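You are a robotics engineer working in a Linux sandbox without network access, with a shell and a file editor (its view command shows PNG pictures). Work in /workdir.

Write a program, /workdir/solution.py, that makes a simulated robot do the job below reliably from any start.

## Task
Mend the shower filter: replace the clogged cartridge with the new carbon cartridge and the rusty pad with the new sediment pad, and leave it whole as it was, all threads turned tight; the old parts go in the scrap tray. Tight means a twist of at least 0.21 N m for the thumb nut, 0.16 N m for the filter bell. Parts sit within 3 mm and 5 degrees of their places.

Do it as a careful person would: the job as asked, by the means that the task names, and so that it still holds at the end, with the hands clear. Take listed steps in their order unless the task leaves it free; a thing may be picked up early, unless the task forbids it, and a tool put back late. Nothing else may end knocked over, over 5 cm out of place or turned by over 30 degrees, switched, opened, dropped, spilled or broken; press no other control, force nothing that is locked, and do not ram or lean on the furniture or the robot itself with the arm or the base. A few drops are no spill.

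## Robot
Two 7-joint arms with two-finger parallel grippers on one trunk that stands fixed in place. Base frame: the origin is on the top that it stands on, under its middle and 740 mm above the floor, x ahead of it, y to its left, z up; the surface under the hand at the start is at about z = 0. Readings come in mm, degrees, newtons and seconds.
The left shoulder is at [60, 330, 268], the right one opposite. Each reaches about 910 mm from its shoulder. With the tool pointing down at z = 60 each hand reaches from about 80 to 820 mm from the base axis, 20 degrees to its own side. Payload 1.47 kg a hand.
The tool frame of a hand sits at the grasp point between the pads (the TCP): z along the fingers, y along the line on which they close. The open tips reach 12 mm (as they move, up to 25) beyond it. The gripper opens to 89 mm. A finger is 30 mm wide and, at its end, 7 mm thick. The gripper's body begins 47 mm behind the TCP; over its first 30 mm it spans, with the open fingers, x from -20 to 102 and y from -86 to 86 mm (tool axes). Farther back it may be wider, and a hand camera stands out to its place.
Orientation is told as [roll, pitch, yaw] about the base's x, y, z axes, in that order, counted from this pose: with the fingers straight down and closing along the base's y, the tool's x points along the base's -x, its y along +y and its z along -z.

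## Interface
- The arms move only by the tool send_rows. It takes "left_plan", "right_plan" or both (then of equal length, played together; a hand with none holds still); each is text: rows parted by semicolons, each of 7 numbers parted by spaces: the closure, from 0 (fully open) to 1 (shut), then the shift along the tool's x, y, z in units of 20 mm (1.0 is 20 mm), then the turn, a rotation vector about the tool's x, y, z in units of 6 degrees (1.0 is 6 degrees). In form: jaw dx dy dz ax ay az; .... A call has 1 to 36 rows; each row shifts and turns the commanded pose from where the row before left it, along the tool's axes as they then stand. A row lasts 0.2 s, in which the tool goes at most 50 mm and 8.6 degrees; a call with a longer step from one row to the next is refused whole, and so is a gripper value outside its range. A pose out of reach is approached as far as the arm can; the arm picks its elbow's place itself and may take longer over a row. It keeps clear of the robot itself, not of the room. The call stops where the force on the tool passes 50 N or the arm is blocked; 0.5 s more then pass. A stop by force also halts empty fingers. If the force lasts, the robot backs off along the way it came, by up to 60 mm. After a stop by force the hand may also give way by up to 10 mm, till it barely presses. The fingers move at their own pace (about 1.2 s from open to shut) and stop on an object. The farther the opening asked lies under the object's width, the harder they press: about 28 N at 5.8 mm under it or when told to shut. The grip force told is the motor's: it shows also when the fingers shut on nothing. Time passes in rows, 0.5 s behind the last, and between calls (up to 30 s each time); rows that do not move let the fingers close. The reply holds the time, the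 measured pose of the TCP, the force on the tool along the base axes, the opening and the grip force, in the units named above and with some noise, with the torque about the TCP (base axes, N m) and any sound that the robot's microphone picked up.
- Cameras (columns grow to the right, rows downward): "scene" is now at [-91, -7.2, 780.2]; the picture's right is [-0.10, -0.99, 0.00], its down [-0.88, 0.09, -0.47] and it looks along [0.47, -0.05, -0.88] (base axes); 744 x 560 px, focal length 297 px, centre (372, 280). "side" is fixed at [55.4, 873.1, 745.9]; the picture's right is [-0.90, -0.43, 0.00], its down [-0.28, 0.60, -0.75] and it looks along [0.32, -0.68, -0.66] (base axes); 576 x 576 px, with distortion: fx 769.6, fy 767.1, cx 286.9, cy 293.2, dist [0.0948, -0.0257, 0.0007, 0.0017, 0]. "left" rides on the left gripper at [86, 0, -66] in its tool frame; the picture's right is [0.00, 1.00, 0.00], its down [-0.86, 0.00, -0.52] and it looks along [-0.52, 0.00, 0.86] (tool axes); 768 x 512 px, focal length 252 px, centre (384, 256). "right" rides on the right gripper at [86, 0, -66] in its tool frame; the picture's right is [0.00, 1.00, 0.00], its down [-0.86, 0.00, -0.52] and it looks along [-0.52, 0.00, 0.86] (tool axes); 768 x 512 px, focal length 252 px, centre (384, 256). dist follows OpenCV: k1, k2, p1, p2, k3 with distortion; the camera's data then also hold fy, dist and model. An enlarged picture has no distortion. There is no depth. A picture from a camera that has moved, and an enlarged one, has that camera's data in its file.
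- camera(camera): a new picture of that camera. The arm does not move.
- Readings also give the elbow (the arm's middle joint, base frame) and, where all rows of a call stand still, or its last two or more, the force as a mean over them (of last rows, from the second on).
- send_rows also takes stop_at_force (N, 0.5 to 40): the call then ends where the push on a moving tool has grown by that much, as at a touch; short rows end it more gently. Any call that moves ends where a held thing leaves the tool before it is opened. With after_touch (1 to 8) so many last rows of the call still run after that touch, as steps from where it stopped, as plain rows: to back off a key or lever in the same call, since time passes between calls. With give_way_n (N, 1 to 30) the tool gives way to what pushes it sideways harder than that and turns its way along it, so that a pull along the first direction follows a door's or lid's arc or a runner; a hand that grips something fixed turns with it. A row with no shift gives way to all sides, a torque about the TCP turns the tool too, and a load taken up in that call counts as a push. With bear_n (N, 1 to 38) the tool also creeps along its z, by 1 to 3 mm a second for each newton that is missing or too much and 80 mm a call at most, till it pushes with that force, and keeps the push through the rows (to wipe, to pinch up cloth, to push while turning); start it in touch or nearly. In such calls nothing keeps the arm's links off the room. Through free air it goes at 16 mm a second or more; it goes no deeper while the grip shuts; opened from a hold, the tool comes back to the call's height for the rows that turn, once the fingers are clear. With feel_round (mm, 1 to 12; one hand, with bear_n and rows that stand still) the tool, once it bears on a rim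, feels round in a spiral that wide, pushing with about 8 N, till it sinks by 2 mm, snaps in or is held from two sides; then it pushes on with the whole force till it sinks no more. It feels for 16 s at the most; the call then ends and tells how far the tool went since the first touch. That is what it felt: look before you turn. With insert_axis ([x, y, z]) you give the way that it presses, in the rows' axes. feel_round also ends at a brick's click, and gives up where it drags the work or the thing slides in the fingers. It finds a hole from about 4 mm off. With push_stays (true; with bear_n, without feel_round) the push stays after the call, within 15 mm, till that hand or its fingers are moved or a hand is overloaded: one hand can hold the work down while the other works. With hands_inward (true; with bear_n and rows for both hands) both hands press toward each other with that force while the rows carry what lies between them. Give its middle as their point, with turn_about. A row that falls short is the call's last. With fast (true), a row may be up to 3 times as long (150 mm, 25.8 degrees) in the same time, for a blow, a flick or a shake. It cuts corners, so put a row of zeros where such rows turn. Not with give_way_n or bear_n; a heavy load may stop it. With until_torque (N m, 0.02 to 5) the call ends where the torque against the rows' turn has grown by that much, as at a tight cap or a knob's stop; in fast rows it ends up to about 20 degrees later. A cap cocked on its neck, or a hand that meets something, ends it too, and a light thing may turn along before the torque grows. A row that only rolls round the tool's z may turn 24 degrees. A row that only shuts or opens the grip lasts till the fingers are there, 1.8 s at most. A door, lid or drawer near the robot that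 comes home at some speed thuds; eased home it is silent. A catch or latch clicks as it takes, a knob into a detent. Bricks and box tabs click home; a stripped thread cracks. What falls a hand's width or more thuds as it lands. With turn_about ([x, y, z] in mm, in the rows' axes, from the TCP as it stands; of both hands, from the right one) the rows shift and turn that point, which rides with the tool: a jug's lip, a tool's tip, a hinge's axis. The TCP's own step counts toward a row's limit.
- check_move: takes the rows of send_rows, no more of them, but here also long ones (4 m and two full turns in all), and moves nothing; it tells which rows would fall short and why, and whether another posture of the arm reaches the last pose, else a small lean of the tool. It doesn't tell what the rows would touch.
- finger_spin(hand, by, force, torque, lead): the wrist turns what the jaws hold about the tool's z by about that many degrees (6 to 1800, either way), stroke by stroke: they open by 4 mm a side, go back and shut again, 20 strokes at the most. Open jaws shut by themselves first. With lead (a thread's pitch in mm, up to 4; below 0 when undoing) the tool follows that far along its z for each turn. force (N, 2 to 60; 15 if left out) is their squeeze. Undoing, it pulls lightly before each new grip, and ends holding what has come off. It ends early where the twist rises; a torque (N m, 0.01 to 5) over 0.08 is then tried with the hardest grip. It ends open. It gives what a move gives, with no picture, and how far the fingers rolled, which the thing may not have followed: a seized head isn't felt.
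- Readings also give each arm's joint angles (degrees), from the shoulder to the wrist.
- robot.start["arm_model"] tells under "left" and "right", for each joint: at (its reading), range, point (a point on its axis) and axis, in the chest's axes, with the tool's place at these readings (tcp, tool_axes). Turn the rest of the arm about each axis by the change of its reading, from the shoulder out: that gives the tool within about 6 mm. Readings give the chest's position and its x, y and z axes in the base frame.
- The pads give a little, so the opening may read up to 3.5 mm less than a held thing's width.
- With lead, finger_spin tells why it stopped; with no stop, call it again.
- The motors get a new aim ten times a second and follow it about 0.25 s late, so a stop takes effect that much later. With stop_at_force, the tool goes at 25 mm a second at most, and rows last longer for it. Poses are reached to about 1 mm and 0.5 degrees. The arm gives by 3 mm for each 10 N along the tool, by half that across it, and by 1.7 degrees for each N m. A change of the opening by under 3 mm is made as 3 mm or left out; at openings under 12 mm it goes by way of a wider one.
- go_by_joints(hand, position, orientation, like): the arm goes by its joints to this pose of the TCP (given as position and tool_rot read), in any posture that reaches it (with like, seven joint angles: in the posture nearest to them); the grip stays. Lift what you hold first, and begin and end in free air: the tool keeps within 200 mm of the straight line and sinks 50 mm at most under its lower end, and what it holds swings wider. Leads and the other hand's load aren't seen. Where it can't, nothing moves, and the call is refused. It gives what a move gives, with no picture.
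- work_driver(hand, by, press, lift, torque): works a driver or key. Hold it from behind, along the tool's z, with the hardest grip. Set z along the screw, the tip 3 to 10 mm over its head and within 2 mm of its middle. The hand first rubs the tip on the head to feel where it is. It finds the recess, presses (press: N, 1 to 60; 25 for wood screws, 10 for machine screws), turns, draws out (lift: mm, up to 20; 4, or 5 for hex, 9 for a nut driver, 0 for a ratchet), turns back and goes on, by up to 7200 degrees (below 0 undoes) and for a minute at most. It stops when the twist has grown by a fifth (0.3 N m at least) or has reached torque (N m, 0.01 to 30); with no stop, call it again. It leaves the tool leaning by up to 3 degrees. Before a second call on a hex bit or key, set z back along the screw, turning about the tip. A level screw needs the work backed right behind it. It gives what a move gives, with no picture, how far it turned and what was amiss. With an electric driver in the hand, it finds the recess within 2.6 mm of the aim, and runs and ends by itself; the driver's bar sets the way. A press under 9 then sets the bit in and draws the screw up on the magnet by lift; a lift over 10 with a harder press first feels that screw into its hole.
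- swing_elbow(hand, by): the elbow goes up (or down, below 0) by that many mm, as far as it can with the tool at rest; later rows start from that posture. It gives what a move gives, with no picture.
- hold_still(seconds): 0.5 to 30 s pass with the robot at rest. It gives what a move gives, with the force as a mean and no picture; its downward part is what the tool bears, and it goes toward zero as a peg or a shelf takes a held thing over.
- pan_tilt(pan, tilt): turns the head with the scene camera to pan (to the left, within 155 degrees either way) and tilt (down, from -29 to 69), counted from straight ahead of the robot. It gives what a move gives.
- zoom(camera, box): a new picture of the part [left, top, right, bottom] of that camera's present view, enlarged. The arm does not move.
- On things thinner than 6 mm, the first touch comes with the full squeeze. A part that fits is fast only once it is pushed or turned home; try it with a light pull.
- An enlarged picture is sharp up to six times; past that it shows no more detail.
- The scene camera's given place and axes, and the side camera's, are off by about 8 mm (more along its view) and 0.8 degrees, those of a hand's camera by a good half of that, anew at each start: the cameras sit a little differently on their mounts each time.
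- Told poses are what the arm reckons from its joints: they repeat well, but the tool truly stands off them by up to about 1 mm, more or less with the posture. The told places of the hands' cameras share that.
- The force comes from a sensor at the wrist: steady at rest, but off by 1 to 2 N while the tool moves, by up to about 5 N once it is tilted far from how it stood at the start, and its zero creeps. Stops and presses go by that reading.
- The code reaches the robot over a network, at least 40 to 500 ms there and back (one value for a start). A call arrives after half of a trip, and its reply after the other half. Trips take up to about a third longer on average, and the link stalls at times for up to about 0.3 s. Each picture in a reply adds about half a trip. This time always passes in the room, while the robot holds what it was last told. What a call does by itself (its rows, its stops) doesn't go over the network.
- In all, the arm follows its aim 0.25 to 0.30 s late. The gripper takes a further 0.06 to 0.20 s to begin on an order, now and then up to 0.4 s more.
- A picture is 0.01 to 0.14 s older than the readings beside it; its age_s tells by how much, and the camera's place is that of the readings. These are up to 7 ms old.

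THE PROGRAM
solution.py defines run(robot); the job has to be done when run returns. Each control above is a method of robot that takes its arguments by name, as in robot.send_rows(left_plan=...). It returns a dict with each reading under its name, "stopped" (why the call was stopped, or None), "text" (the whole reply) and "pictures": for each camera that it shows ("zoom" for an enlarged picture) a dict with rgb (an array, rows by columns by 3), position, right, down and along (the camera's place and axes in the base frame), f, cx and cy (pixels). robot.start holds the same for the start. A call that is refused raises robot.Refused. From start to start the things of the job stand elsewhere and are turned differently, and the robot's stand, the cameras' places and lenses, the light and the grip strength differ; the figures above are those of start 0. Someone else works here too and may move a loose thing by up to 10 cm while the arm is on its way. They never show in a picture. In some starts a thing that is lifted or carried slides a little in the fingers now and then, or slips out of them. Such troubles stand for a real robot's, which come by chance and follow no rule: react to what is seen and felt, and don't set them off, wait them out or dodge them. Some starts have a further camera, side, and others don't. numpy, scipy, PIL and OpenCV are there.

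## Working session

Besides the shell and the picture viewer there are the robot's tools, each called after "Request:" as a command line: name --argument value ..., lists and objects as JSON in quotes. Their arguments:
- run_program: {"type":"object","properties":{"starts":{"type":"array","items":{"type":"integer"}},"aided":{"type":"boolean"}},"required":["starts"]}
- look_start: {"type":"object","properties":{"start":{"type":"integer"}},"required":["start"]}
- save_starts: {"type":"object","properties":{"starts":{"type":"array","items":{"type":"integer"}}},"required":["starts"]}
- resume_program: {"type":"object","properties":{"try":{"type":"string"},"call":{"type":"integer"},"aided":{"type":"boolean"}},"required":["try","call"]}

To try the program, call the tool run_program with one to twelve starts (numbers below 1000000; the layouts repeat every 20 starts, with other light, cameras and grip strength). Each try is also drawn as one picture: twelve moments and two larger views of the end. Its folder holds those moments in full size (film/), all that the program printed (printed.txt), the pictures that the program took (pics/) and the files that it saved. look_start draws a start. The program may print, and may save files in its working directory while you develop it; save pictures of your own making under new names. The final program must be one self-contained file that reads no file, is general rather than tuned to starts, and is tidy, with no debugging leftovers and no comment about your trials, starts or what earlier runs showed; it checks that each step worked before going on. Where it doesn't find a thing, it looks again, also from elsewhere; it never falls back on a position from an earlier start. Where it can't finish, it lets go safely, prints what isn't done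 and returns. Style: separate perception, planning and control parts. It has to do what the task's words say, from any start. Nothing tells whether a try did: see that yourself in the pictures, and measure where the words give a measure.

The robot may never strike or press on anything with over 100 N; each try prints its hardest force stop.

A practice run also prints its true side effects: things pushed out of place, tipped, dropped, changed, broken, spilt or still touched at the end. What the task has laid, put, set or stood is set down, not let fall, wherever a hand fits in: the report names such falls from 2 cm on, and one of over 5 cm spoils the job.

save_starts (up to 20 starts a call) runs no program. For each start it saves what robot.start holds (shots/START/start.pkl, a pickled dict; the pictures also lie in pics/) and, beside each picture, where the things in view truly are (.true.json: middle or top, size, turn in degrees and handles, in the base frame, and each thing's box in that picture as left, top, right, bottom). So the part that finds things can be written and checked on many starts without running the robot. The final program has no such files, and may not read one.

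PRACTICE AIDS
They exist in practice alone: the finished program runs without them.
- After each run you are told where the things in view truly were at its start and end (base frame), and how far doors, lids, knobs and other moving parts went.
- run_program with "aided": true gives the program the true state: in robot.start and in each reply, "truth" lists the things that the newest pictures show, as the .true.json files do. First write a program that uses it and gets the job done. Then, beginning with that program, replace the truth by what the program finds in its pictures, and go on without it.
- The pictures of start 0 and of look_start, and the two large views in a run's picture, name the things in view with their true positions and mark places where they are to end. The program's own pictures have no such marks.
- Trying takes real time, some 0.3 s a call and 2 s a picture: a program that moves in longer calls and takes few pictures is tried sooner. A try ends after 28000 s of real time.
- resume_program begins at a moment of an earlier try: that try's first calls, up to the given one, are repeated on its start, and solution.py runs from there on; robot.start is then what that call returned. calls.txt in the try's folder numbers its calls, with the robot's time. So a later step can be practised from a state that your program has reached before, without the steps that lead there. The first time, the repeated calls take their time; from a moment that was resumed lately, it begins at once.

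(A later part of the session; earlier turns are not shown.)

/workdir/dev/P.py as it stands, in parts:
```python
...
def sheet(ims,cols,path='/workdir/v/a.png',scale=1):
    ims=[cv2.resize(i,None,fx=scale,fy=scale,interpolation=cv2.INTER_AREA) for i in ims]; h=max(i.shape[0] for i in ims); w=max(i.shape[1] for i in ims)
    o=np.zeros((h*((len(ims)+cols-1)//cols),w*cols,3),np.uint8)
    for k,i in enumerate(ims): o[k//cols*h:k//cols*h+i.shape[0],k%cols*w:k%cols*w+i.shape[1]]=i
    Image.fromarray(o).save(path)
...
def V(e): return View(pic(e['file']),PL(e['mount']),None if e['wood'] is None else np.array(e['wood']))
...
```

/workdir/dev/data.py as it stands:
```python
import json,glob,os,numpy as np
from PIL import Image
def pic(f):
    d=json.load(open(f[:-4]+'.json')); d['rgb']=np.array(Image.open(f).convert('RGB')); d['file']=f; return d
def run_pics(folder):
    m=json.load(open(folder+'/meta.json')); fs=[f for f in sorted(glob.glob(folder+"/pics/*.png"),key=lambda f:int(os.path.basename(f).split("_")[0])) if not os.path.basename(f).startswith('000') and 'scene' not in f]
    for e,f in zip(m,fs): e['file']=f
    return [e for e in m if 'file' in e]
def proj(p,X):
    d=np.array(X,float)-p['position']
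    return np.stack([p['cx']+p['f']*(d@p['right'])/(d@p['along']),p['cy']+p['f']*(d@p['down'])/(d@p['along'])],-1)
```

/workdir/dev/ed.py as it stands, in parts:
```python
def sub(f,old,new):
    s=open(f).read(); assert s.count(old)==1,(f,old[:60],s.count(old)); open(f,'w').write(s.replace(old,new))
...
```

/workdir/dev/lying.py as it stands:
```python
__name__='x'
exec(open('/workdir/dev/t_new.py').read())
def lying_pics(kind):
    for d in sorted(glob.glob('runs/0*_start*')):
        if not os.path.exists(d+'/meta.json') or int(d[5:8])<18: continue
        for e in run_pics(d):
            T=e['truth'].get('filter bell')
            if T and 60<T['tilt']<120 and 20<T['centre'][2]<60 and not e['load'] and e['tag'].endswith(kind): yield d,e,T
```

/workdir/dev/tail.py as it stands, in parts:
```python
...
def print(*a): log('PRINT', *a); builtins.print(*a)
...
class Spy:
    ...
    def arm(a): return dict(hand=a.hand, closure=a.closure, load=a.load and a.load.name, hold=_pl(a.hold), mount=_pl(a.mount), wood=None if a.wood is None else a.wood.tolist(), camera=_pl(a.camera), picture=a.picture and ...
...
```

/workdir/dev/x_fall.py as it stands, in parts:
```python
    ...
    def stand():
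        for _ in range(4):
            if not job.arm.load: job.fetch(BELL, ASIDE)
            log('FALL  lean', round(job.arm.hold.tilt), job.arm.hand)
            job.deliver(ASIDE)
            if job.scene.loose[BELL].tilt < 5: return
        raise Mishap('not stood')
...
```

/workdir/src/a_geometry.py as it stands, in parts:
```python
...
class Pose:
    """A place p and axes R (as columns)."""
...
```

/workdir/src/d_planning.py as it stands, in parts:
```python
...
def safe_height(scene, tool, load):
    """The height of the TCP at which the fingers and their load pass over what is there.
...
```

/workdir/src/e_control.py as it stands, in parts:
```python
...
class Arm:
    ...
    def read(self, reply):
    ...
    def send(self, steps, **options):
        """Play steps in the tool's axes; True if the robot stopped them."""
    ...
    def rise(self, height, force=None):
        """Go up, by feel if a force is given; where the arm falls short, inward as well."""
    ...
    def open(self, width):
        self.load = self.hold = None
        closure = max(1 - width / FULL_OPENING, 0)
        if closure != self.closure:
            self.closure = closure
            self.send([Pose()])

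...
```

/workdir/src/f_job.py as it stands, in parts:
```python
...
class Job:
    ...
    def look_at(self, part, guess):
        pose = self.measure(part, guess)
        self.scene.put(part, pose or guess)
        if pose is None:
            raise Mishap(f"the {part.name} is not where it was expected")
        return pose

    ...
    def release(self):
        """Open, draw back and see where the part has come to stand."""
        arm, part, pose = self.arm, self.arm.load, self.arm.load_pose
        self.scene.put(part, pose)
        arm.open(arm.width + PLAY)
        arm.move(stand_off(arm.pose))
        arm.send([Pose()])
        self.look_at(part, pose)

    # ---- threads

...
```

```bash
cd /workdir && cat src/c_perception.py; cat dev/x_fall.py; cat dev/tail.py; cat build.py
```

```text
# =============================================================================
# Perception
# =============================================================================

CELL = 2.0
TABLE = np.stack(np.meshgrid(np.arange(-60, 520, CELL), np.arange(-520, 620, CELL), [0.0],
                             indexing="ij"), -1)[:, :, 0]

# How firmly a fit holds on to its first guess: x, y, z and the turns about them.
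FREE_PART = np.array([0.01, 0.01, 0.01, 0.02, 0.02, 1e3])
LEVEL = np.array([0.01, 0.01, 0.01, 1e4, 1e4, 0.01])
STANDING = np.array([0.01, 0.01, 3.0, 40.0, 40.0, 0.01])
ON_TABLE = np.array([0.01, 0.01, 1e3, 1e4, 1e4, 0.01])
MOUNT = np.array([0.02, 0.02, 0.02, 1.0, 1.0, 1.0])


def picture_pose(picture):
    axes = np.c_[picture["right"], picture["down"], picture["along"]]
    return Pose(picture["position"], Rotation.from_matrix(axes).as_matrix())


def sample(image, pixels):
    pixels = np.clip(pixels, -9, 9999).astype(np.float32)
    return cv2.remap(image, pixels[..., 0], pixels[..., 1], cv2.INTER_LINEAR,
                     borderMode=cv2.BORDER_REPLICATE)


def table_from(x):
    return TABLE[TABLE[:, 0, 0] >= x]


def cell_of(points):
    index = np.round((points[..., :2] - TABLE[0, 0, :2]) / CELL).astype(int)
    index = np.clip(index, 0, np.array(TABLE.shape[:2]) - 1)
    return index[..., 0], index[..., 1]


class View:
    """A picture, with its camera's told place corrected by the error of the mount."""

    def __init__(self, picture, mount, wood=None):
        self.told = picture_pose(picture)
        self.pose = self.told @ mount
        self.focus = picture["f"]
        self.centre = np.array([picture["cx"], picture["cy"]]) - 0.5
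        self.rgb = np.asarray(picture["rgb"], np.float32)[..., :3]
        self.lab = cv2.cvtColor(self.rgb / 255, cv2.COLOR_RGB2Lab) * np.float32([1, 1.5, 1.5])
        self.smooth = cv2.GaussianBlur(self.lab, (0, 0), 1.0)
        self.wood = self.table_colour() if wood is None else wood
        red, green, blue = np.moveaxis(np.log((self.rgb + 2) / (np.float32(self.wood) + 2)), -1, 0)
        self.tones = np.stack([red - green, blue - green, green], -1)

    def project(self, points, pose=None):
        local = (pose or self.pose).local(points)
        return self.centre + self.focus * local[..., :2] / np.maximum(local[..., 2:], 1)

    def scale(self, points):
        """Pixels for each mm at these points."""
        return self.focus / np.maximum(self.pose.local(points)[..., 2], 1)

    def shows(self, points):
        pixels = self.project(points)
        return ((pixels > 2) & (pixels < np.array(self.rgb.shape[1::-1]) - 3)).all(-1)

    def table_colour(self):
        near = TABLE[(abs(TABLE[..., 0] - 170) < 120) & (abs(TABLE[..., 1]) < 260)][::7]
        return np.median(sample(self.rgb, self.project(near[self.shows(near)])[None])[0], 0)

    def tones_at(self, points):
        return sample(self.tones, self.project(points))

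    def likeness(self, colour, points):
        return colour.likeness(self.tones_at(points)) * self.shows(points)

    def outline(self, shape, pose):
        """A shape's visible edges: own points, pixels, normals in the picture, scales."""
        eye = pose.local(self.pose.p)
        points, tangents = map(np.vstack, zip(*(e for solid in shape for e in solid.edges(eye))))
        hidden = np.any([solid.hides(points, eye) for solid in shape], 0)
        keep = ~hidden & self.shows(pose(points))
        points, tangents = points[keep], tangents[keep]
        pixels = self.project(pose(points))
        along = self.project(pose(points + 0.1 * tangents)) - pixels
        normals = along[:, ::-1] * [-1, 1] / (np.linalg.norm(along, axis=1)[:, None] + 1e-9)
        return points, pixels, normals, self.scale(pose(points))


class Edges:
    """The edges that a view has within some mm of a shape's outline."""

    def __init__(self, view, shape, pose, reach):
        self.view = view
        self.points, pixels, self.normals, self.scales = view.outline(shape, pose)
        self.pixels, self.weights = pixels, np.zeros(len(pixels))
        if len(pixels) == 0:
            return
        width = max(reach * np.median(self.scales), 2.5)
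        steps = np.arange(-math.ceil(width) - 1, math.ceil(width) + 1.1, 0.5)
        lines = pixels[:, None] + steps[:, None] * self.normals[:, None]
        along = self.normals[:, None, ::-1] * [-2, 2]
        profile = sum(sample(view.smooth, lines + k * along) for k in (-1, 0, 1)) / 3
        slope = np.linalg.norm(profile[:, 2:] - profile[:, :-2], axis=2)
        before, here, after = slope[:, :-2], slope[:, 1:-1], slope[:, 2:]
        peaks = (here >= before) & (here > after) & (here > 0.7)
        merit = peaks * np.sqrt(here) * np.exp(-(steps[2:-2] / width) ** 2)
        best = np.arange(len(pixels)), merit.argmax(1)
        bend = np.minimum(before[best] - 2 * here[best] + after[best], -1e-6)
        offset = steps[2:-2][best[1]] + np.clip(0.25 * (before[best] - after[best]) / bend, -1, 1)
        self.pixels = pixels + offset[:, None] * self.normals
        self.weights = peaks[best] * np.minimum(here[best] / 3, 1)

    def misses(self, pose, camera=None):
        """How far, in mm, the outline at this pose lies from the edges."""
        pixels = self.view.project(pose(self.points), camera)
        return ((pixels - self.pixels) * self.normals).sum(1) / self.scales

    def support(self, pose):
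        """The share of the outline that lies on an edge."""
        close = abs(self.misses(pose)) < np.maximum(0.5, 1.2 / self.scales)
        return (close * np.minimum(2 * self.weights, 1)).sum() / max(len(close), 40)


@dataclass
class Fit:
    pose: Pose
    support: float


def solve(misses, weights, stiffness, change, tolerance):
    """Robust Gauss-Newton steps; the stiffness draws the change toward zero."""
    for _ in range(4):
        now = misses(change)
        slopes = np.array([misses(change + d) - now for d in 1e-3 * np.eye(len(change))]) / 1e-3
        trust = weights / (1 + (now / tolerance) ** 2)
        change = change - np.linalg.solve((slopes * trust) @ slopes.T + np.diag(stiffness),
                                          slopes @ (trust * now) + stiffness * change)
    return change


def refine(view, shape, guess, stiffness, reaches=(3, 2, 1.2, 0.8, 0.8)):
    """Draw a shape's outline onto the edges near it."""
    change = np.zeros(6)
    for reach in reaches:
        edges = Edges(view, shape, guess.nudged(change), reach)
        change = solve(lambda c: edges.misses(guess.nudged(c)), edges.weights, stiffness,
                       change, reach / 3)
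    pose = guess.nudged(change)
    return Fit(pose, edges.support(pose))


def align(view, shape, guesses, span, step=1.0):
    """Slide each guess level over the picture to where its outline meets the most edges."""
    size = step * float(view.scale(guesses[0].p))
    blurred = cv2.GaussianBlur(view.lab, (0, 0), max(0.8 * size, 0.8))
    slopes = [cv2.Sobel(blurred, -1, *order) * (max(size, 1) / 8) for order in ((1, 0), (0, 1))]
    line = np.arange(-span, span + 0.1, step)
    shifts = np.stack(np.meshgrid(line, line, [0.0]), -1).reshape(-1, 3)
    fits = []
    for guess in guesses:
        points, _, normals, _ = view.outline(shape, guess)
        if len(points) < 20:
            continue
        few = slice(None, None, 1 + len(points) // 130)
        moved = guess(points[few]) + shifts[:, None]
        across, down = (sample(slope, view.project(moved)) for slope in slopes)
        x, y = normals[few].T[..., None].astype(np.float32)
        strength = np.maximum(np.linalg.norm(across * x + down * y, axis=2)
                              - np.linalg.norm(across * y - down * x, axis=2), 0)
        scores = (strength / (strength + 2) * view.shows(moved)).mean(1)
        fits.append(Fit(guess.moved(shifts[scores.argmax()]), scores.max()))
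    return [fit.pose for fit in sorted(fits, key=lambda fit: -fit.support)]


def best_fit(view, shape, guesses, stiffness, span, step=1.0, tries=3):
    poses = align(view, shape, guesses, span, step)[:tries]
    fits = [refine(view, shape, pose, stiffness) for pose in poses]
    return max(fits, key=lambda fit: fit.support, default=Fit(guesses[0], 0.0))


def is_part(view, part, fit, least):
    """Whether a fit has the least support and the part's hue; a fine fit may be further off hue."""
    inner, outer, height = part.face
    ring = fit.pose(circle((inner + 2 * outer) / 3) + UP * (height - 3))
    hue = np.median(view.tones_at(ring[None])[0], 0)[:2]
    likeness = part.colour.likeness(np.r_[hue, part.colour.mean[2]])
    return fit.support > least and likeness > (0.005 if fit.support > 0.85 else 0.05)


def tipped(part, pose, tilt, ways):
    """The pose tipped about the part's upper face, in so many directions."""
    face = pose(UP * part.face[2])
    return [swung(pose, face, tilt * pose.R @ heading(360 * k / ways)) for k in range(ways)]


def slipped(part, pose, axis):
    """The pose, and what it may become by sliding down or swinging about the grip's axis."""
    pivot = pose(UP * (part.tips + part.height) / 2)
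    poses = [swung(pose, pivot, by * axis) for by in (0, -8, 8, -18, 18, -30, 30, -45, 45)]
    return poses + [other.raised(-by) for other in poses[:3] for by in (6, 12, 18)]


def measure_part(view, part, guesses, span, axis=UP, least_tilt=7):
    """The pose of a part near one of the guesses, or None.

    A part that may as well be square to the axis, or on its seat, is taken to be so.
    """
    fit = best_fit(view, part.shape, guesses, FREE_PART, span, tries=9)
    if not is_part(view, part, fit, 0.6):
        return None
    square = Pose(fit.pose(UP * part.height) - axis * part.height,
                  swing(fit.pose.axis, axis) @ fit.pose.R)
    square = refine(view, part.shape, square, LEVEL, (2, 1.2, 0.8))
    if abs(square.pose.p[2] - part.seat) < 2:
        square = refine(view, part.shape, square.pose.at_height(part.seat), ON_TABLE, (2, 1.2, 0.8))
    askew = angle(fit.pose.axis, axis) > least_tilt and square.support < fit.support - 0.05
    return fit.pose if askew else square.pose


def grounded(view, part, pose):
    """The pose drawn along the line of sight till the part touches the table."""
    sight = view.pose.p - part.middle(pose)
    return pose.moved(-sight * part.lowest(pose) / sight[2])


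def toppled(view, part, middle, tilts):
    """Poses on the table, tilted every way, whose middle shows at this point in the view."""
    foot = Pose(-UP * part.height / 2)
    return [grounded(view, part, Pose(middle, turn(tilt * heading(way))) @ foot)
            for tilt in tilts for way in range(0, 360, 15)]


def find_toppled(view, part, guess):
    """The pose of a part that leans or lies where the guess shows in the view, or None.

    The nut is left out: seen from the side it looks like any grey corner.
    """
    if part is NUT:
        return None
    rough = align(view, part.shape, toppled(view, part, part.middle(guess), (30, 50, 70, 90)),
                  24, 2.0)
    guesses = [swung(pose, part.middle(pose), by * UP) for pose in rough[:6] for by in (0, -5, 5)]
    fit = best_fit(view, part.shape, guesses, FREE_PART, 6, tries=9)
    return fit.pose if is_part(view, part, fit, 0.72) else None


def lying_near(view, part, place, most=3):
    """Places in a wide view, about this one, where the outline of the part on its side fits."""
    guesses = toppled(view, part, np.r_[place[:2], part.radius], (90,))
    poses = align(view, part.shape, guesses, 140, 3.5)[:most]
    return [Pose(part.middle(pose) - UP * part.height / 2) for pose in poses]


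def measure_head(view, stack, guess):
    """The pose of the head with these parts on it, close to the guess, or None."""
    guesses = [upright(*guess.p[:2], yaw=guess.yaw + by) for by in range(-16, 17, 4)]
    fit = best_fit(view, filter_shape(stack), guesses, STANDING, 8)
    return fit.pose if fit.support > 0.5 else None


def find_head(view, near, span):
    """The head's rough pose, by the outline of its foot plate, or None."""
    guesses = [upright(*near[:2], yaw=yaw) for yaw in range(0, 180, 6)]
    fit = best_fit(view, BASE + (Cylinder(33, 46, 140, ""),), guesses, LEVEL, span, 3.0)
    return upright(*fit.pose.p[:2], yaw=fit.pose.yaw) if fit.support > 0.5 else None


def calibrate(views, shape, guess):
    """The error of a hand camera's mount, from views of one standing thing, or None."""
    loose = np.array([0.01, 0.01, 0.01, 1.0, 1.0, 0.1])
    heights = [guess.raised(z) for z in (-10, -5, 0, 5, 10)]
    poses = [best_fit(view, shape, heights, loose, 18).pose for view in views]
    change = np.zeros(12)
    for reach in (6, 2, 1.5, 1.2, 0.8, 0.8):
        edges = [Edges(view, shape, pose, min(reach, 2)) for view, pose in zip(views, poses)]

        def misses(c):
            mount, pose = Pose().nudged(c[:6]), guess.nudged(c[6:])
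            return np.concatenate([e.misses(pose, e.view.told @ mount) for e in edges])

        weights = np.concatenate([e.weights for e in edges])
        stiffness = np.r_[MOUNT, STANDING * [1, 1, 1e4, 1, 1, 1]]
        change = solve(misses, weights, stiffness, change, reach / 3)
        mount, poses = Pose().nudged(change[:6]), [guess.nudged(change[6:])] * len(views)
        for view in views:
            view.pose = view.told @ mount
    good = np.median([e.support(poses[0]) for e in edges]) > 0.6
    return mount if good else None


def sightings(view, part, foot, most=4):
    """Places in a wide view where a face of the part's size and colour shows, best first."""
    inner, outer, height = part.face
    radii = np.hypot(*np.mgrid[-24:25, -24:25]) * CELL
    face = (radii > inner + 1) & (radii < outer - 1)
    around = (radii > outer + 3) & (radii < outer + 11)
    hole = radii < inner - 1
    pattern = face / face.sum() - 0.8 * around / around.sum() - 0.25 * hole / max(hole.sum(), 1)
    score = cv2.filter2D(view.likeness(part.colour, TABLE + UP * (foot + height)), -1, pattern)
    peaks = (score == ndimage.maximum_filter(score, int(2 * outer / CELL))) & (score > 0.1)
    return [Pose(p + UP * foot) for p in TABLE[peaks][np.argsort(-score[peaks])]][:most]


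def measure_tray(view, guess, span=14):
    guesses = [guess.nudged([0, 0, 0, 0, 0, by]) for by in (0, -4, 4)]
    fit = best_fit(view, TRAY, guesses, ON_TABLE, span, 2.0)
    floor = fit.pose(np.mgrid[-60:61:10, -40:41:10, 15:16].T.reshape(1, -1, 3))
    return fit.pose if fit.support > 0.3 and view.likeness(RED, floor).mean() > 0.25 else None


def find_tray(view):
    """The largest red patch of the tray's size."""
    labels, count = ndimage.label(view.likeness(RED, TABLE + UP * 25) > 0.2)
    for label in 1 + np.argsort(-np.bincount(labels.ravel())[1:])[:min(count, 3)]:
        middle, sides, yaw = cv2.minAreaRect(TABLE[labels == label][:, :2].astype(np.float32))
        if 135 < max(sides) < 200 and 95 < min(sides) < 150:
            return measure_tray(view, upright(*middle, yaw=yaw + 90 * (sides[0] < sides[1])))
    return None


def find_board(view, near):
    guesses = [upright(*near[:2], yaw=yaw) for yaw in range(-24, 25, 4)]
    fit = best_fit(view, BOARD, guesses, ON_TABLE, 100, 3.0)
    return fit.pose if fit.support > 0.4 else None


def find_leaflet(view):
    """The pose of the leaflet's face: paper inside its outline, none just outside."""
    def grid(xs, ys):
        return LEAFLET_FACE(np.stack(np.meshgrid(xs, ys, [0.0]), -1).reshape(-1, 3))

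    inside = np.vstack([grid([-141, -132], np.linspace(-200, 200, 12)),
                        grid(np.linspace(-120, 60, 6), [-203, 203])])
    outside = np.vstack([grid([-156, -170], np.linspace(-200, 200, 12)),
                         grid(np.linspace(-120, 60, 6), [-222, 222])])
    places = table_from(220)[::2, ::4].reshape(-1, 1, 3)
    paper = np.pad(PAPER.likeness(view.tones)[1:-1, 1:-1], 1)
    best = Fit(None, 0.35)
    for yaw in range(-24, 25, 3):
        within, without = (sample(paper, view.project(places + upright(0, 0, yaw=yaw)(points)))
                           for points in (inside, outside))
        scores = within.mean(1) - without.mean(1)
        if scores.max() > best.support:
            best = Fit(upright(*places[scores.argmax(), 0, :2], yaw=yaw) @ LEAFLET_FACE,
                       scores.max())
    return best.pose


def shadow_of(view, shape, pose):
    """The cells of the table that a thing covers in a view."""
    points = []
    for solid in shape:
        eye = pose.local(view.pose.p)
        points += [edge[0] for z in (solid.foot, solid.top)
                   for edge in replace(solid, top=z, seen="top").edges(eye)]
    rays = pose(np.vstack(points)) - view.pose.p
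    ground = view.pose.p - rays * (view.pose.p[2] / np.minimum(rays[:, 2:], -1))
    mask = np.zeros(TABLE.shape[:2], np.uint8)
    cv2.fillConvexPoly(mask, cv2.convexHull(np.stack(cell_of(ground)[::-1], -1)), 1)
    return ndimage.binary_dilation(mask, iterations=8)


def cover(view, things):
    """The cells that show bare wood, and those that show neither it nor one of the things."""
    other = ndimage.binary_opening(view.likeness(WOOD, TABLE) < 0.15, iterations=4)
    known = np.any([shadow_of(view, shape, pose) for shape, pose in things], 0)
    return ~other, ndimage.binary_opening(other & ~known & view.shows(TABLE), iterations=5)


def map_table(view, things):
    """For each cell, how far it is to the end of the bare wood and to unknown clutter."""
    wood, clutter = cover(view, things)
    return [CELL * ndimage.distance_transform_edt(cells) for cells in (wood, ~clutter)]


def newcomers(view, part, things, clutter, most=3):
    """Places where something of about the part's size has come to lie on the wood."""
    wood, unknown = cover(view, things)
    labels, count = ndimage.label(unknown & (clutter > 6))
    found = []
    for patch in (labels == label for label in range(1, count + 1)):
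        if 0.3 < patch.sum() * CELL ** 2 / (2 * part.radius * max(part.height, part.radius)) < 3:
            around = wood[ndimage.binary_dilation(patch, iterations=8) & ~patch].mean()
            ground = TABLE[patch].mean(0)
            middle = ground + (view.pose.p - ground) * part.radius / view.pose.p[2]
            found.append(Fit(Pose(middle - UP * part.height / 2), around))
    return [fit.pose for fit in sorted(found, key=lambda fit: -fit.support)[:most]]


# drops of the bell from its carrying height, a little tilted: can it be stood up again?
def main(job, spy):
    job.persist(job.begin); job.persist(lambda: job.bring(BELL, ASIDE))
    rng = np.random.default_rng(int(spy.start['left_position'][0] * 10))
    def stand():
        for _ in range(4):
            if not job.arm.load: job.fetch(BELL, ASIDE)
            log('FALL  lean', round(job.arm.hold.tilt), job.arm.hand)
            job.deliver(ASIDE)
            if job.scene.loose[BELL].tilt < 5: return
        raise Mishap('not stood')
    for k in range(5):
        try:
            job.persist(lambda: job.arm.load or job.fetch(BELL, ASIDE))
            arm, sc = job.arm, job.scene
            spots = free_spots(sc, arm.hand, BELL, 6); p = spots[rng.integers(len(spots))][0]
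            end = tool_down(p, bearing(p - shoulder(arm.hand))); end = end.at_height(safe_height(sc, end, BELL))
            if arm.can_follow(job.way_to(end)): job.travel(end)
            arm.move(swung(arm.pose, arm.load_pose.p, 14 * heading(rng.uniform(0, 360))))
            sc.last_slip = arm.load_pose; sc.put(BELL, None)
            arm.open(BELL.width + 25); arm.rise(330); arm.call('hold_still', seconds=2)
            job.survey(); T = _TRUTH['filter bell']
            log('FALL', k, 'from', _r(sc.last_slip.p, 0), 'to', T['centre'], 'tilt', T['tilt'], 'yaw', T['yaw'], 'seen', bool(sc.loose[BELL]), 'call', _CTX['n']); _dump(job)
            if not sc.loose[BELL] or sc.loose[BELL].tilt > 5: job.persist(stand); log('FALL  stood')
        except Mishap as m:
            log('FALL END', m); return


# ============================ dev tail ============================
import json, pickle, builtins, time, traceback, base64
_LOG = open('log.txt', 'w', buffering=1); _META = []; _TRUTH = {}; _CTX = {'tag': ''}
def log(*a): _LOG.write(' '.join(str(x) for x in a) + '\n')
def print(*a): log('PRINT', *a); builtins.print(*a)
def _r(x, n=1): return str(np.round(np.asarray(x, float), n).tolist()).replace(' ', '')
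def _who():
    return '/'.join(f.name for f in traceback.extract_stack() if f.name not in ('<module>', '<lambda>', '<genexpr>', '<listcomp>', 'run', 'persist', 'bring', 'call', 'send', 'f', '_who', 'main', 'wrapped', '_step') and f.filename == __file__)[-44:]
class Spy:
    def __init__(s, robot):
        s.r = robot; s.start = robot.start; s.Refused = robot.Refused; s.n = 0; s.last = robot.start; s.upd(robot.start)
    def upd(s, r):
        if 'left_position' in r: s.last = r
        if 'truth' in r:
            for t in r['truth']: _TRUTH[t['name']] = dict(t, n=s.n)
    def __getattr__(s, name):
        def f(**k):
            s.n += 1; _CTX['n'] = s.n
            h = k.get('hand') or k.get('camera') or ('left' if 'left_plan' in k else 'right')
            try: r = getattr(s.r, name)(**k)
            except s.r.Refused as e: log(s.n, 'REFUSED', name, e, k); s.n -= 1; raise
            s.upd(r)
            if name in ('camera', 'zoom'):
                a = _CTX['job'].arm; m = a.mount or Pose()
                _META.append(dict(n=s.n, tag=_who(), hand=h, p=s.last[h + '_position'], r=s.last[h + '_tool_rot'], w=s.last[h + '_grip_width'], load=a.load and a.load.name,
                                  mount=[*m.p, *turn_vector(m.R)], wood=None if a.wood is None else a.wood.tolist(), stack=[p.name for p in _CTX['job'].scene.stack], truth={k: v for k, v in _TRUTH.items() if v['n'] == s.n}))
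                json.dump(_META, open('meta.json', 'w')); log(s.n, name, _who())
            elif name == 'check_move':
                t = r.get(h + ' hand would fall short', '')
                if t: log(s.n, 'check', _who(), t[:110])
            else:
                st = r['stopped'] or ''; ex = [a for a in r if 'out of reach' in a or 'sound' in a or 'heard' in a]
                log(f"{s.n} {_who()} t={r['t']} {h[0]} p={_r(r[h+'_position'])} r={_r(r[h+'_tool_rot'])} F={_r(r[h+'_contact_force'])} Tz={r[h+'_ft_torque'][2]} j7={r[h+'_joint angles'][6]:.0f} w={r[h+'_grip_width']}/{r[h+'_grip_force']:.0f}", ('STOP ' + st[:130]) if st else '', [(a, str(r[a])[:80]) for a in ex] or '')
            return r
        return f
def _err(name, p):
    t = _TRUTH.get(name)
    return f"err {_r(p - t['centre'])} Ttilt {t['tilt']} Tyaw {t['yaw']}" + ('' if t['n'] == _CTX['n'] else ' (old)') if t else ''
def _note(**k):
    if _META: _META[-1].setdefault('calls', []).append(k); json.dump(_META, open('meta.json', 'w'))
def _pl(p): return None if p is None else [*p.p, *turn_vector(p.R)]
_bf = best_fit
def best_fit(*a, **k):
    f = _bf(*a, **k); _CTX['fit'] = f; return f
_mp = measure_part
def measure_part(view, part, guesses, span, axis=UP, **kw):
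    t0 = time.time(); p = _mp(view, part, guesses, span, axis, **kw); f = _CTX['fit']; q = p or f.pose
    inner, outer, height = part.face
    tones = np.median(sample(view.tones, view.project(q(circle((inner + 2 * outer) / 3) + UP * (height - 3)))[None])[0], 0)
    log(f"   PART {part.name} {'ok' if p else 'NONE'} sup {f.support:.2f} foot {_r(q.p)} freez {f.pose.p[2]:.1f} freetilt {angle(f.pose.axis, axis):.1f} tilt {q.tilt:.1f} col {_r(tones, 2)} {_err(part.name, part.middle(q))} {time.time()-t0:.1f}s")
    _note(fn='part', part=part.name, guess=_pl(guesses[0]), span=span, axis=list(axis), out=_pl(p))
    T = _TRUTH.get(part.name)
    if p is None and CHEAT and T and T['n'] == _CTX['n'] and np.linalg.norm(part.middle(guesses[0]) - T['centre']) < 14 and T['tilt'] < 3:
        log('   CHEAT'); return Pose(np.array(T['centre']) - UP * part.height / 2 + (UP * (part.seat - T['foot_top_z'][0]) if abs(part.seat - T['foot_top_z'][0]) < 1.5 else 0), swing(guesses[0].axis, UP) @ guesses[0].R)
    return p
_ft = find_toppled
def find_toppled(view, part, guess):
    p = _ft(view, part, guess); f = _CTX['fit']
    if part is NUT: return p
    log(f"   TOPPLED {part.name} {'ok' if p else 'NONE'} sup {f.support:.2f} mid {_r(part.middle(f.pose))} axis {_r(f.pose.axis, 2)} {_err(part.name, part.middle(f.pose))}"); return p
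_mh = measure_head
def measure_head(view, stack, guess):
    p = _mh(view, stack, guess); f = _CTX['fit']
    log(f"   HEAD {'ok' if p else 'NONE'} sup {f.support:.2f} p {_r(f.pose.p)} top {_r(f.pose(UP*128))} yaw {f.pose.yaw:.1f} tilt {f.pose.tilt:.2f} {_err('filter head', f.pose(UP*64))}")
    _note(fn='head', guess=_pl(guess), out=_pl(p))
    if p is None and CHEAT: log('   CHEAT'); T = _TRUTH['filter head']; return upright(*T['centre'][:2], 0, T['yaw'])
    return p
_fh = find_head
def find_head(view, near, span):
    t0 = time.time(); p = _fh(view, near, span); f = _CTX['fit']
    log(f"   FINDHEAD {'ok' if p else 'NONE'} sup {f.support:.2f} p {_r(f.pose.p)} yaw {f.pose.yaw:.1f} {_err('filter head', f.pose(UP*64))} {time.time()-t0:.1f}s"); _note(fn='find_head', near=list(near), span=span); return p
_mt = measure_tray
def measure_tray(view, guess, span=14):
    p = _mt(view, guess, span); f = _CTX['fit']
    log(f"   TRAY {'ok' if p else 'NONE'} sup {f.support:.2f} p {_r(f.pose.p)} yaw {f.pose.yaw:.1f} {_err('scrap tray', f.pose(UP*15))}"); _note(fn='tray', guess=_pl(guess)); return p
_fb = find_board
def find_board(view, near):
    p = _fb(view, near); f = _CTX['fit']
    log(f"   BOARD {'ok' if p else 'NONE'} sup {f.support:.2f} p {_r(f.pose.p)} yaw {f.pose.yaw:.1f} {_err('spares board', f.pose(UP*4))}"); return p
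_cal = calibrate
def calibrate(views, shape, guess):
    m = _cal(views, shape, guess); log('   MOUNT', len(views), m and (_r(m.p), _r(turn_vector(m.R), 2))); return m
_bring = Job.bring
def _step(self, part, goal):
    log(f'==== {part.name} -> {goal} (call {_CTX["n"]})'); _dump(self); return _bring(self, part, goal)
Job.bring = _step
_PARTS = {p.name: p for p in (OLD_CARTRIDGE, NEW_CARTRIDGE, RING, OLD_PAD, NEW_PAD, NUT, BELL)}
def _dump(j):
    sc = j.scene
    def arm(a): return dict(hand=a.hand, closure=a.closure, load=a.load and a.load.name, hold=_pl(a.hold), mount=_pl(a.mount), wood=None if a.wood is None else a.wood.tolist(), camera=_pl(a.camera), picture=a.picture and {k: a.picture[k] for k in ('f', 'cx', 'cy')})
    json.dump(dict(arm=arm(j.arm), idle=arm(j.idle), stack=[p.name for p in sc.stack], loose={p.name: _pl(q) for p, q in sc.loose.items()}, head=_pl(sc.head), tray=_pl(sc.tray), board=_pl(sc.board), leaflet=_pl(sc.leaflet),
                   tightened=[p.name for p in j.tightened], left=len(j.to_do), maps=base64.b64encode(cv2.imencode('.png', np.hstack([sc.bare, sc.clutter]).clip(0, 255).astype(np.uint8))[1]).decode()), open(f'state_{_CTX["n"]}.json', 'w'))
def _load(j, d):
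    P = lambda v: None if v is None else Pose(v[:3], turn(v[3:])); sc = j.scene
    if j.arm.hand != d['arm']['hand']: j.arm, j.idle = j.idle, j.arm
    for a, e in ((j.arm, d['arm']), (j.idle, d['idle'])):
        a.closure = e['closure']; a.load = _PARTS.get(e['load']); a.hold = P(e['hold']); a.mount = P(e['mount']); a.wood = None if e['wood'] is None else np.array(e['wood']); a.camera = P(e['camera'])
        a.picture = e['picture'] and dict(e['picture'], rgb=np.zeros((512, 768, 3)))
    sc.stack = [_PARTS[n] for n in d['stack']]; sc.loose = {_PARTS[n]: P(v) for n, v in d['loose'].items()}
    for k in ('head', 'tray', 'board', 'leaflet'): setattr(sc, k, P(d[k]))
    j.tightened = {_PARTS[n] for n in d['tightened']}; j.to_do = j.to_do[-d['left']:]
    sc.bare, sc.clutter = np.hsplit(cv2.imdecode(np.frombuffer(base64.b64decode(d['maps']), np.uint8), 0).astype(float), 2)
    j.begin = lambda: None
def run(robot):
    _CTX['n'] = 0; spy = Spy(robot); job = _CTX['job'] = Job(spy)
    if STATE: _load(job, STATE)
    try: main(job, spy)
    except Exception: log(traceback.format_exc()); raise
    log('END t', spy.last['t'], 'calls', spy.n)
def main(job, spy): job.run()
import sys,glob,json
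a=sys.argv[1:]; s=''.join(open(f).read() for f in sorted(glob.glob('/workdir/src/*.py')))
if 'final' not in a:
    st=[x for x in a if x.endswith('.json')]
    s+=open('/workdir/dev/tail.py').read()+f"CHEAT={'cheat' in a}\nSTATE={json.load(open(st[0])) if st else None}\n"+''.join(open(x).read() for x in a if x.endswith('.py'))
compile(s,'solution.py','exec'); open('/workdir/solution.py','w').write(s); print(len(s.splitlines()),'lines')
```

```bash
cd /workdir && cat dev/ed.py && python - <<'E'
exec(open('dev/ed.py').read())
sub(f,'''        arm.send([Pose()])
        self.look_at(part, pose)
''','''        arm.send([Pose()])
        self.look_at(part, pose)
        arm.rise(safe_height(self.scene, arm.pose, None))
''')
sub(f,'"""Open, draw back and see where the part has come to stand."""','"""Open, draw back, see where the part has come to stand, and rise clear of it."""')
E
python build.py dev/x_fall.py; cat dev/span.sh dev/trouble.sh; ls runs/030_start143 | head -20; grep -h '^FALL' runs/030_*/log.txt | cut -c1-150
```

```text
def sub(f,old,new):
    s=open(f).read(); assert s.count(old)==1,(f,old[:60],s.count(old)); open(f,'w').write(s.replace(old,new))
b,c,d,e,f=('/workdir/src/%s.py'%n for n in('b_things','c_perception','d_planning','e_control','f_job'))
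a='/workdir/src/a_geometry.py'
1864 lines
#!/bin/bash
# usage: span.sh folder first last [extra grep -v pattern]
awk -v a=$2 -v b=$3 '$1+0>0{last=$1+0} last>=a && last<=b' $1/log.txt | grep -v "settle\| check \| zoom \| camera \|${4:-XXXX}" | sed -E 's/stopped in row/row/; s/ \((left|right) hand\)//; s/: the force on the tool.*//; s/ t=[0-9.]+//; s/ [0-9.]+s$//; s/fetch\///; s/feel_to\/feel_to/feel_to/; s/move\/move/move/; s/ freez.*col \[[^]]*\]//' | cut -c1-150
#!/bin/bash
# usage: trouble.sh N_BEFORE folder...
n=$1; shift
for d in "$@"; do grep -q Trouble $d/log.txt || continue; echo "#### $d"; grep -v "settle\| check " $d/log.txt | grep -B$n "Trouble" | sed -E 's/ (j7=[-0-9]+)//; s/stopped in row/row/; s/: the force on the tool.*//; s/ [0-9.]+s$//' | cut -c1-170; done
calls.txt
film
film.png
log.txt
meta.json
pics
printed.txt
solution.py
state_164.json
state_354.json
state_513.json
state_56.json
state_703.json
state_836.json
FALL 0 from [220.0,-260.0,64.0] to [214.0, -412.0, 33.0] tilt 91 yaw -125.0 seen True call 164
FALL  lean 90 left
FALL  lean 62 left
FALL  stood
FALL 1 from [311.0,90.0,63.0] to [277.0, 20.0, 49.0] tilt 76 yaw 133.0 seen True call 354
FALL  lean 90 left
FALL  lean 45 left
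FALL  stood
FALL 2 from [291.0,160.0,64.0] to [144.0, 235.0, 33.0] tilt 91 yaw -12.0 seen True call 513
FALL  lean 90 left
FALL  lean 62 right
FALL  stood
FALL 3 from [170.0,211.0,64.0] to [180.0, 302.0, 33.0] tilt 91 yaw -3.0 seen True call 703
FALL  lean 90 right
FALL  lean 45 right
FALL  stood
FALL 4 from [259.0,-321.0,62.0] to [247.0, -324.0, 66.0] tilt 0 yaw 22.0 seen True call 836
FALL 0 from [339.0,-42.0,63.0] to [436.0, 92.0, 33.0] tilt 91 yaw -88.0 seen True call 153
FALL END the left arm cannot bring the filter bell aside
FALL 0 from [260.0,60.0,62.0] to [260.0, -10.0, 33.0] tilt 91 yaw 137.0 seen True call 150
FALL  lean 90 left
FALL  lean 45 left
FALL  stood
FALL END the filter bell is not where it was expected
FALL 0 from [300.0,311.0,64.0] to [-337.0, 791.0, -707.0] tilt 91 yaw 10.0 seen False call 206
FALL END the filter bell is not in sight
FALL 0 from [230.0,-262.0,64.0] to [159.0, -474.0, 33.0] tilt 91 yaw 12.0 seen True call 152
FALL  lean 62 right
FALL  stood
FALL 1 from [410.0,-160.0,64.0] to [382.0, -49.0, 34.0] tilt 90 yaw 169.0 seen True call 290
FALL  lean 90 right
FALL  lean 45 right
FALL  stood
FALL 2 from [251.0,-270.0,63.0] to [272.0, -426.0, 33.0] tilt 91 yaw -65.0 seen True call 410
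FALL  lean 45 right
FALL  stood
FALL 3 from [331.0,129.0,64.0] to [346.0, 217.0, 33.0] tilt 91 yaw -25.0 seen True call 492
FALL  lean 90 right
FALL  lean 45 right
FALL  stood
FALL 4 from [169.0,209.0,64.0] to [90.0, 217.0, 33.0] tilt 91 yaw 87.0 seen True call 623
FALL  lean 90 right
FALL  lean 45 right
FALL  stood
FALL 0 from [321.0,59.0,64.0] to [169.0, 96.0, 44.0] tilt 111 yaw 59.0 seen False call 199
FALL END the filter bell is not in sight
```

```bash
cd /workdir && ls runs | tail -12; cat dev/P.py | head -60; cat dev/t_lying3.py; grep -n "TOPPLED\|PART filter bell" runs/030_start157/log.txt | tail -22 | cut -c1-170
```

```text
027_start142
028_start142
029_start143
029_start146
029_start150
029_start154
030_start143
030_start146
030_start150
030_start155
030_start156
030_start157
import sys,warnings,time; sys.path.insert(0,'/workdir/dev')
from data import *
for f in ('a_geometry','b_things','c_perception','d_planning','e_control','f_job'): exec(compile(open(f'/workdir/src/{f}.py').read(),f,'exec'))
PARTS={p.name:p for p in (OLD_CARTRIDGE,NEW_CARTRIDGE,RING,OLD_PAD,NEW_PAD,NUT,BELL)}
def draw(view,items,im=None,col=(255,0,0)):
    im=view.rgb.astype(np.uint8).copy() if im is None else im
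    for shape,pose in items:
        if pose is None: continue
        for u in view.outline(shape,pose)[1]: cv2.circle(im,tuple(int(v) for v in np.round(u*16)),16,col,-1,cv2.LINE_AA,4)
    return im
def sheet(ims,cols,path='/workdir/v/a.png',scale=1):
    ims=[cv2.resize(i,None,fx=scale,fy=scale,interpolation=cv2.INTER_AREA) for i in ims]; h=max(i.shape[0] for i in ims); w=max(i.shape[1] for i in ims)
    o=np.zeros((h*((len(ims)+cols-1)//cols),w*cols,3),np.uint8)
    for k,i in enumerate(ims): o[k//cols*h:k//cols*h+i.shape[0],k%cols*w:k%cols*w+i.shape[1]]=i
    Image.fromarray(o).save(path)
def centre(part,pose): return pose(UP*part.height/2)
r1=lambda x:np.round(x,1).tolist()
def PL(v): return None if v is None else Pose(v[:3],turn(v[3:]))
def V(e): return View(pic(e['file']),PL(e['mount']),None if e['wood'] is None else np.array(e['wood']))
def calls(pattern,fn):
    for d in sorted(glob.glob(pattern)):
        if not os.path.exists(d+'/meta.json'): continue
        for e in run_pics(d):
            for c in e.get('calls',[]):
                if c['fn']==fn: yield d,e,c
exec(open('/workdir/dev/lying.py').read())
seen=set(); rng=np.random.default_rng(0)
def lying_near(view, part, place, most=3):
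    guesses = toppled(view, part, np.r_[place[:2], part.radius], (90,))
    return align(view, part.shape, guesses, 140, 3.5)[:most]
for d,e,T in lying_pics('survey/look'):
    k=(d,tuple(np.round(np.array(T['centre'])/20)),tuple(np.round(np.array(e['p'])/30)))
    if k in seen: continue
    seen.add(k); v=V(e); c=np.array(T['centre'])
    if not v.shows(c): continue
    t0=time.time(); G=lying_near(v,BELL,c+heading(rng.uniform(0,360))*rng.uniform(50,120),4)
    print(d[5:],e['n'],np.round(e['p']).astype(int).tolist(),[round(flat_distance(BELL.middle(g),c)) for g in G],f'{time.time()-t0:.1f}s')
1185:   PART filter bell NONE sup 0.16 foot [19.8,-484.5,5.4] freez 5.4 freetilt 11.4 tilt 11.4 col [-0.08,0.15,0.16] err [-141.1,-570.3,25.6] Ttilt 111 Tyaw 59.0 0.3s
1186:   TOPPLED filter bell NONE sup 0.30 mid [-11.2,-584.6,33.0] axis [-0.28,-0.96,0.01] err [-180.2,-680.6,-11.0] Ttilt 111 Tyaw 59.0
1188:   PART filter bell NONE sup 0.24 foot [513.0,-4.5,7.7] freez 7.7 freetilt 14.2 tilt 14.2 col [-0.08,0.13,0.17] err [354.9,-88.7,27.2] Ttilt 111 Tyaw 59.0 0.3s
1189:   TOPPLED filter bell NONE sup 0.39 mid [519.0,5.8,55.1] axis [-0.81,-0.49,0.34] err [350.0,-90.2,11.1] Ttilt 111 Tyaw 59.0
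1191:   PART filter bell NONE sup 0.25 foot [144.8,-197.5,11.5] freez 11.5 freetilt 17.4 tilt 17.4 col [-0.08,0.15,0.15] err [-21.9,-274.1,30.0] Ttilt 111 Tyaw 59.0 0.4s
1192:   TOPPLED filter bell NONE sup 0.30 mid [107.8,-257.9,35.7] axis [-0.03,-1.0,-0.02] err [-61.2,-353.9,-8.3] Ttilt 111 Tyaw 59.0
1194:   PART filter bell NONE sup 0.15 foot [46.1,-411.4,7.6] freez 7.6 freetilt 16.2 tilt 16.2 col [-0.08,0.15,0.18] err [-125.6,-525.5,26.6] Ttilt 111 Tyaw 59.0 0.4s
1195:   TOPPLED filter bell NONE sup 0.38 mid [-3.6,-495.8,27.2] axis [-0.94,0.34,0.0] err [-172.6,-591.8,-16.8] Ttilt 111 Tyaw 59.0
1197:   PART filter bell NONE sup 0.25 foot [179.5,-3.2,33.7] freez 33.7 freetilt 0.3 tilt 0.3 col [-0.01,-0.02,0.0] err [10.4,-99.5,55.2] Ttilt 111 Tyaw 59.0 0.3s
1198:   TOPPLED filter bell NONE sup 0.36 mid [183.3,-7.5,74.4] axis [-0.02,0.43,0.9] err [14.3,-103.5,30.4] Ttilt 111 Tyaw 59.0
1200:   PART filter bell NONE sup 0.23 foot [193.4,4.7,116.2] freez 116.2 freetilt 1.0 tilt 1.0 col [-0.08,0.13,0.04] err [25.2,-90.4,137.7] Ttilt 111 Tyaw 59.0 0.3s
1201:   TOPPLED filter bell NONE sup 0.29 mid [117.2,-115.6,73.5] axis [0.1,-0.47,0.88] err [-51.8,-211.6,29.5] Ttilt 111 Tyaw 59.0
1203:   PART filter bell NONE sup 0.25 foot [178.3,111.4,-36.0] freez -36.0 freetilt 13.9 tilt 13.9 col [-0.1,0.08,-0.1] err [-6.4,14.0,-16.5] Ttilt 111 Tyaw 59.0 0.3s
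1204:   TOPPLED filter bell NONE sup 0.40 mid [175.9,101.2,54.7] axis [0.69,-0.67,0.29] err [6.9,5.2,10.7] Ttilt 111 Tyaw 59.0
1206:   PART filter bell NONE sup 0.14 foot [57.3,-385.9,-27.0] freez -27.0 freetilt 6.5 tilt 6.5 col [-0.08,0.14,0.18] err [-114.0,-488.9,-5.9] Ttilt 111 Tyaw 59.0 0.3s
1207:   TOPPLED filter bell NONE sup 0.33 mid [41.6,-408.3,43.2] axis [0.89,-0.45,-0.0] err [-127.4,-504.3,-0.8] Ttilt 111 Tyaw 59.0
1209:   PART filter bell NONE sup 0.22 foot [404.5,-46.5,-31.0] freez -31.0 freetilt 14.3 tilt 14.3 col [-0.03,-0.03,-1.64] err [234.7,-158.6,-11.5] Ttilt 111 Tyaw 59.0 0
1210:   TOPPLED filter bell NONE sup 0.34 mid [412.3,-22.5,60.8] axis [-0.09,0.95,0.29] err [243.3,-118.5,16.8] Ttilt 111 Tyaw 59.0
1212:   PART filter bell NONE sup 0.23 foot [343.4,143.7,-29.2] freez -29.2 freetilt 17.0 tilt 17.0 col [-0.06,0.08,0.03] err [193.6,46.6,-10.5] Ttilt 111 Tyaw 59.0 0.4s
1213:   TOPPLED filter bell NONE sup 0.45 mid [388.5,145.8,66.2] axis [0.43,0.6,0.67] err [219.5,49.8,22.2] Ttilt 111 Tyaw 59.0
1215:   PART filter bell NONE sup 0.44 foot [185.7,75.6,-24.0] freez -24.0 freetilt 13.3 tilt 13.3 col [-0.1,0.14,-0.02] err [31.7,-18.9,-4.2] Ttilt 111 Tyaw 59.0 0.4s
1216:   TOPPLED filter bell NONE sup 0.51 mid [193.8,88.4,61.8] axis [0.78,-0.11,0.62] err [24.8,-7.6,17.8] Ttilt 111 Tyaw 59.0
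```

```bash
cd /workdir && grep -B3 "fell short" runs/030_start143/log.txt | cut -c1-230 | head -30
```

```text
543 stand/deliver/carry/travel/move t=922.9 l p=[256.7,-315.3,207.3] r=[0.2,0.2,100.1] F=[0.2,-0.5,-1.5] Tz=-0.02 j7=3 w=63.1/28  
544 stand/deliver/carry/travel/move t=924.3 l p=[256.3,-310.7,205.7] r=[0.1,-5.9,100.1] F=[-0.2,-0.5,-1.4] Tz=-0.02 j7=-4 w=63.1/28  
545 stand/deliver/carry/travel/settle t=925.4 l p=[255.0,-310.3,206.8] r=[0.1,-6.0,100.1] F=[-0.2,-0.3,-1.0] Tz=-0.02 j7=-4 w=63.1/29  [('left hand out of reach, approached as far as the arm can', 'row 1 (row 1: the arm is stretch
PRINT Trouble: the arm fell short.
--
551 zoom er/swap_arms/deliver/carry/look_at_load/zoom
   PART filter bell ok sup 0.65 foot [218.2,-319.2,204.5] freez 205.2 freetilt 0.4 tilt 89.7 col [-0.08,0.1,-0.28] err [-1.2,14.6,-1.1] Ttilt 82 Tyaw -31.0 0.4s
552 recover/swap_arms/deliver/set_down/move t=931.6 l p=[233.8,-317.7,208.2] r=[-0.1,-8.0,60.0] F=[-0.6,-0.4,-0.9] Tz=-0.02 j7=-40 w=63.1/28  [('left hand out of reach, approached as far as the arm can', 'row 1 (row 1: the arm is 
PRINT Trouble: the arm fell short.
```

```bash
cd /workdir && ls runs/030_start157/pics | tail -5; python - <<'E'
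exec(open('dev/P.py').read())
es=[e for e in run_pics('runs/030_start157') if e['n']>150]
print([(e['n'],e['tag'][-20:]) for e in es[:12]])
ims=[V(e).rgb.astype(np.uint8) for e in es[:4]]
sheet(ims,2,scale=0.8)
E
```

```text
677_zoom.png
678_zoom.json
678_zoom.png
679_zoom.json
679_zoom.png
[(156, 'survey/look'), (157, 'ch_part/measure/zoom'), (158, 'ch_part/measure/zoom'), (159, 'ch_part/measure/zoom'), (160, 'ch_part/measure/zoom'), (161, 'ch_part/measure/zoom'), (162, 'ch_part/measure/zoom'), (163, 'ch_part/measure/zoom'), (164, 'ch_part/measure/zoom'), (165, 'ch_part/measure/zoom'), (166, 'ch_part/measure/zoom'), (167, 'ch_part/measure/zoom')]
```

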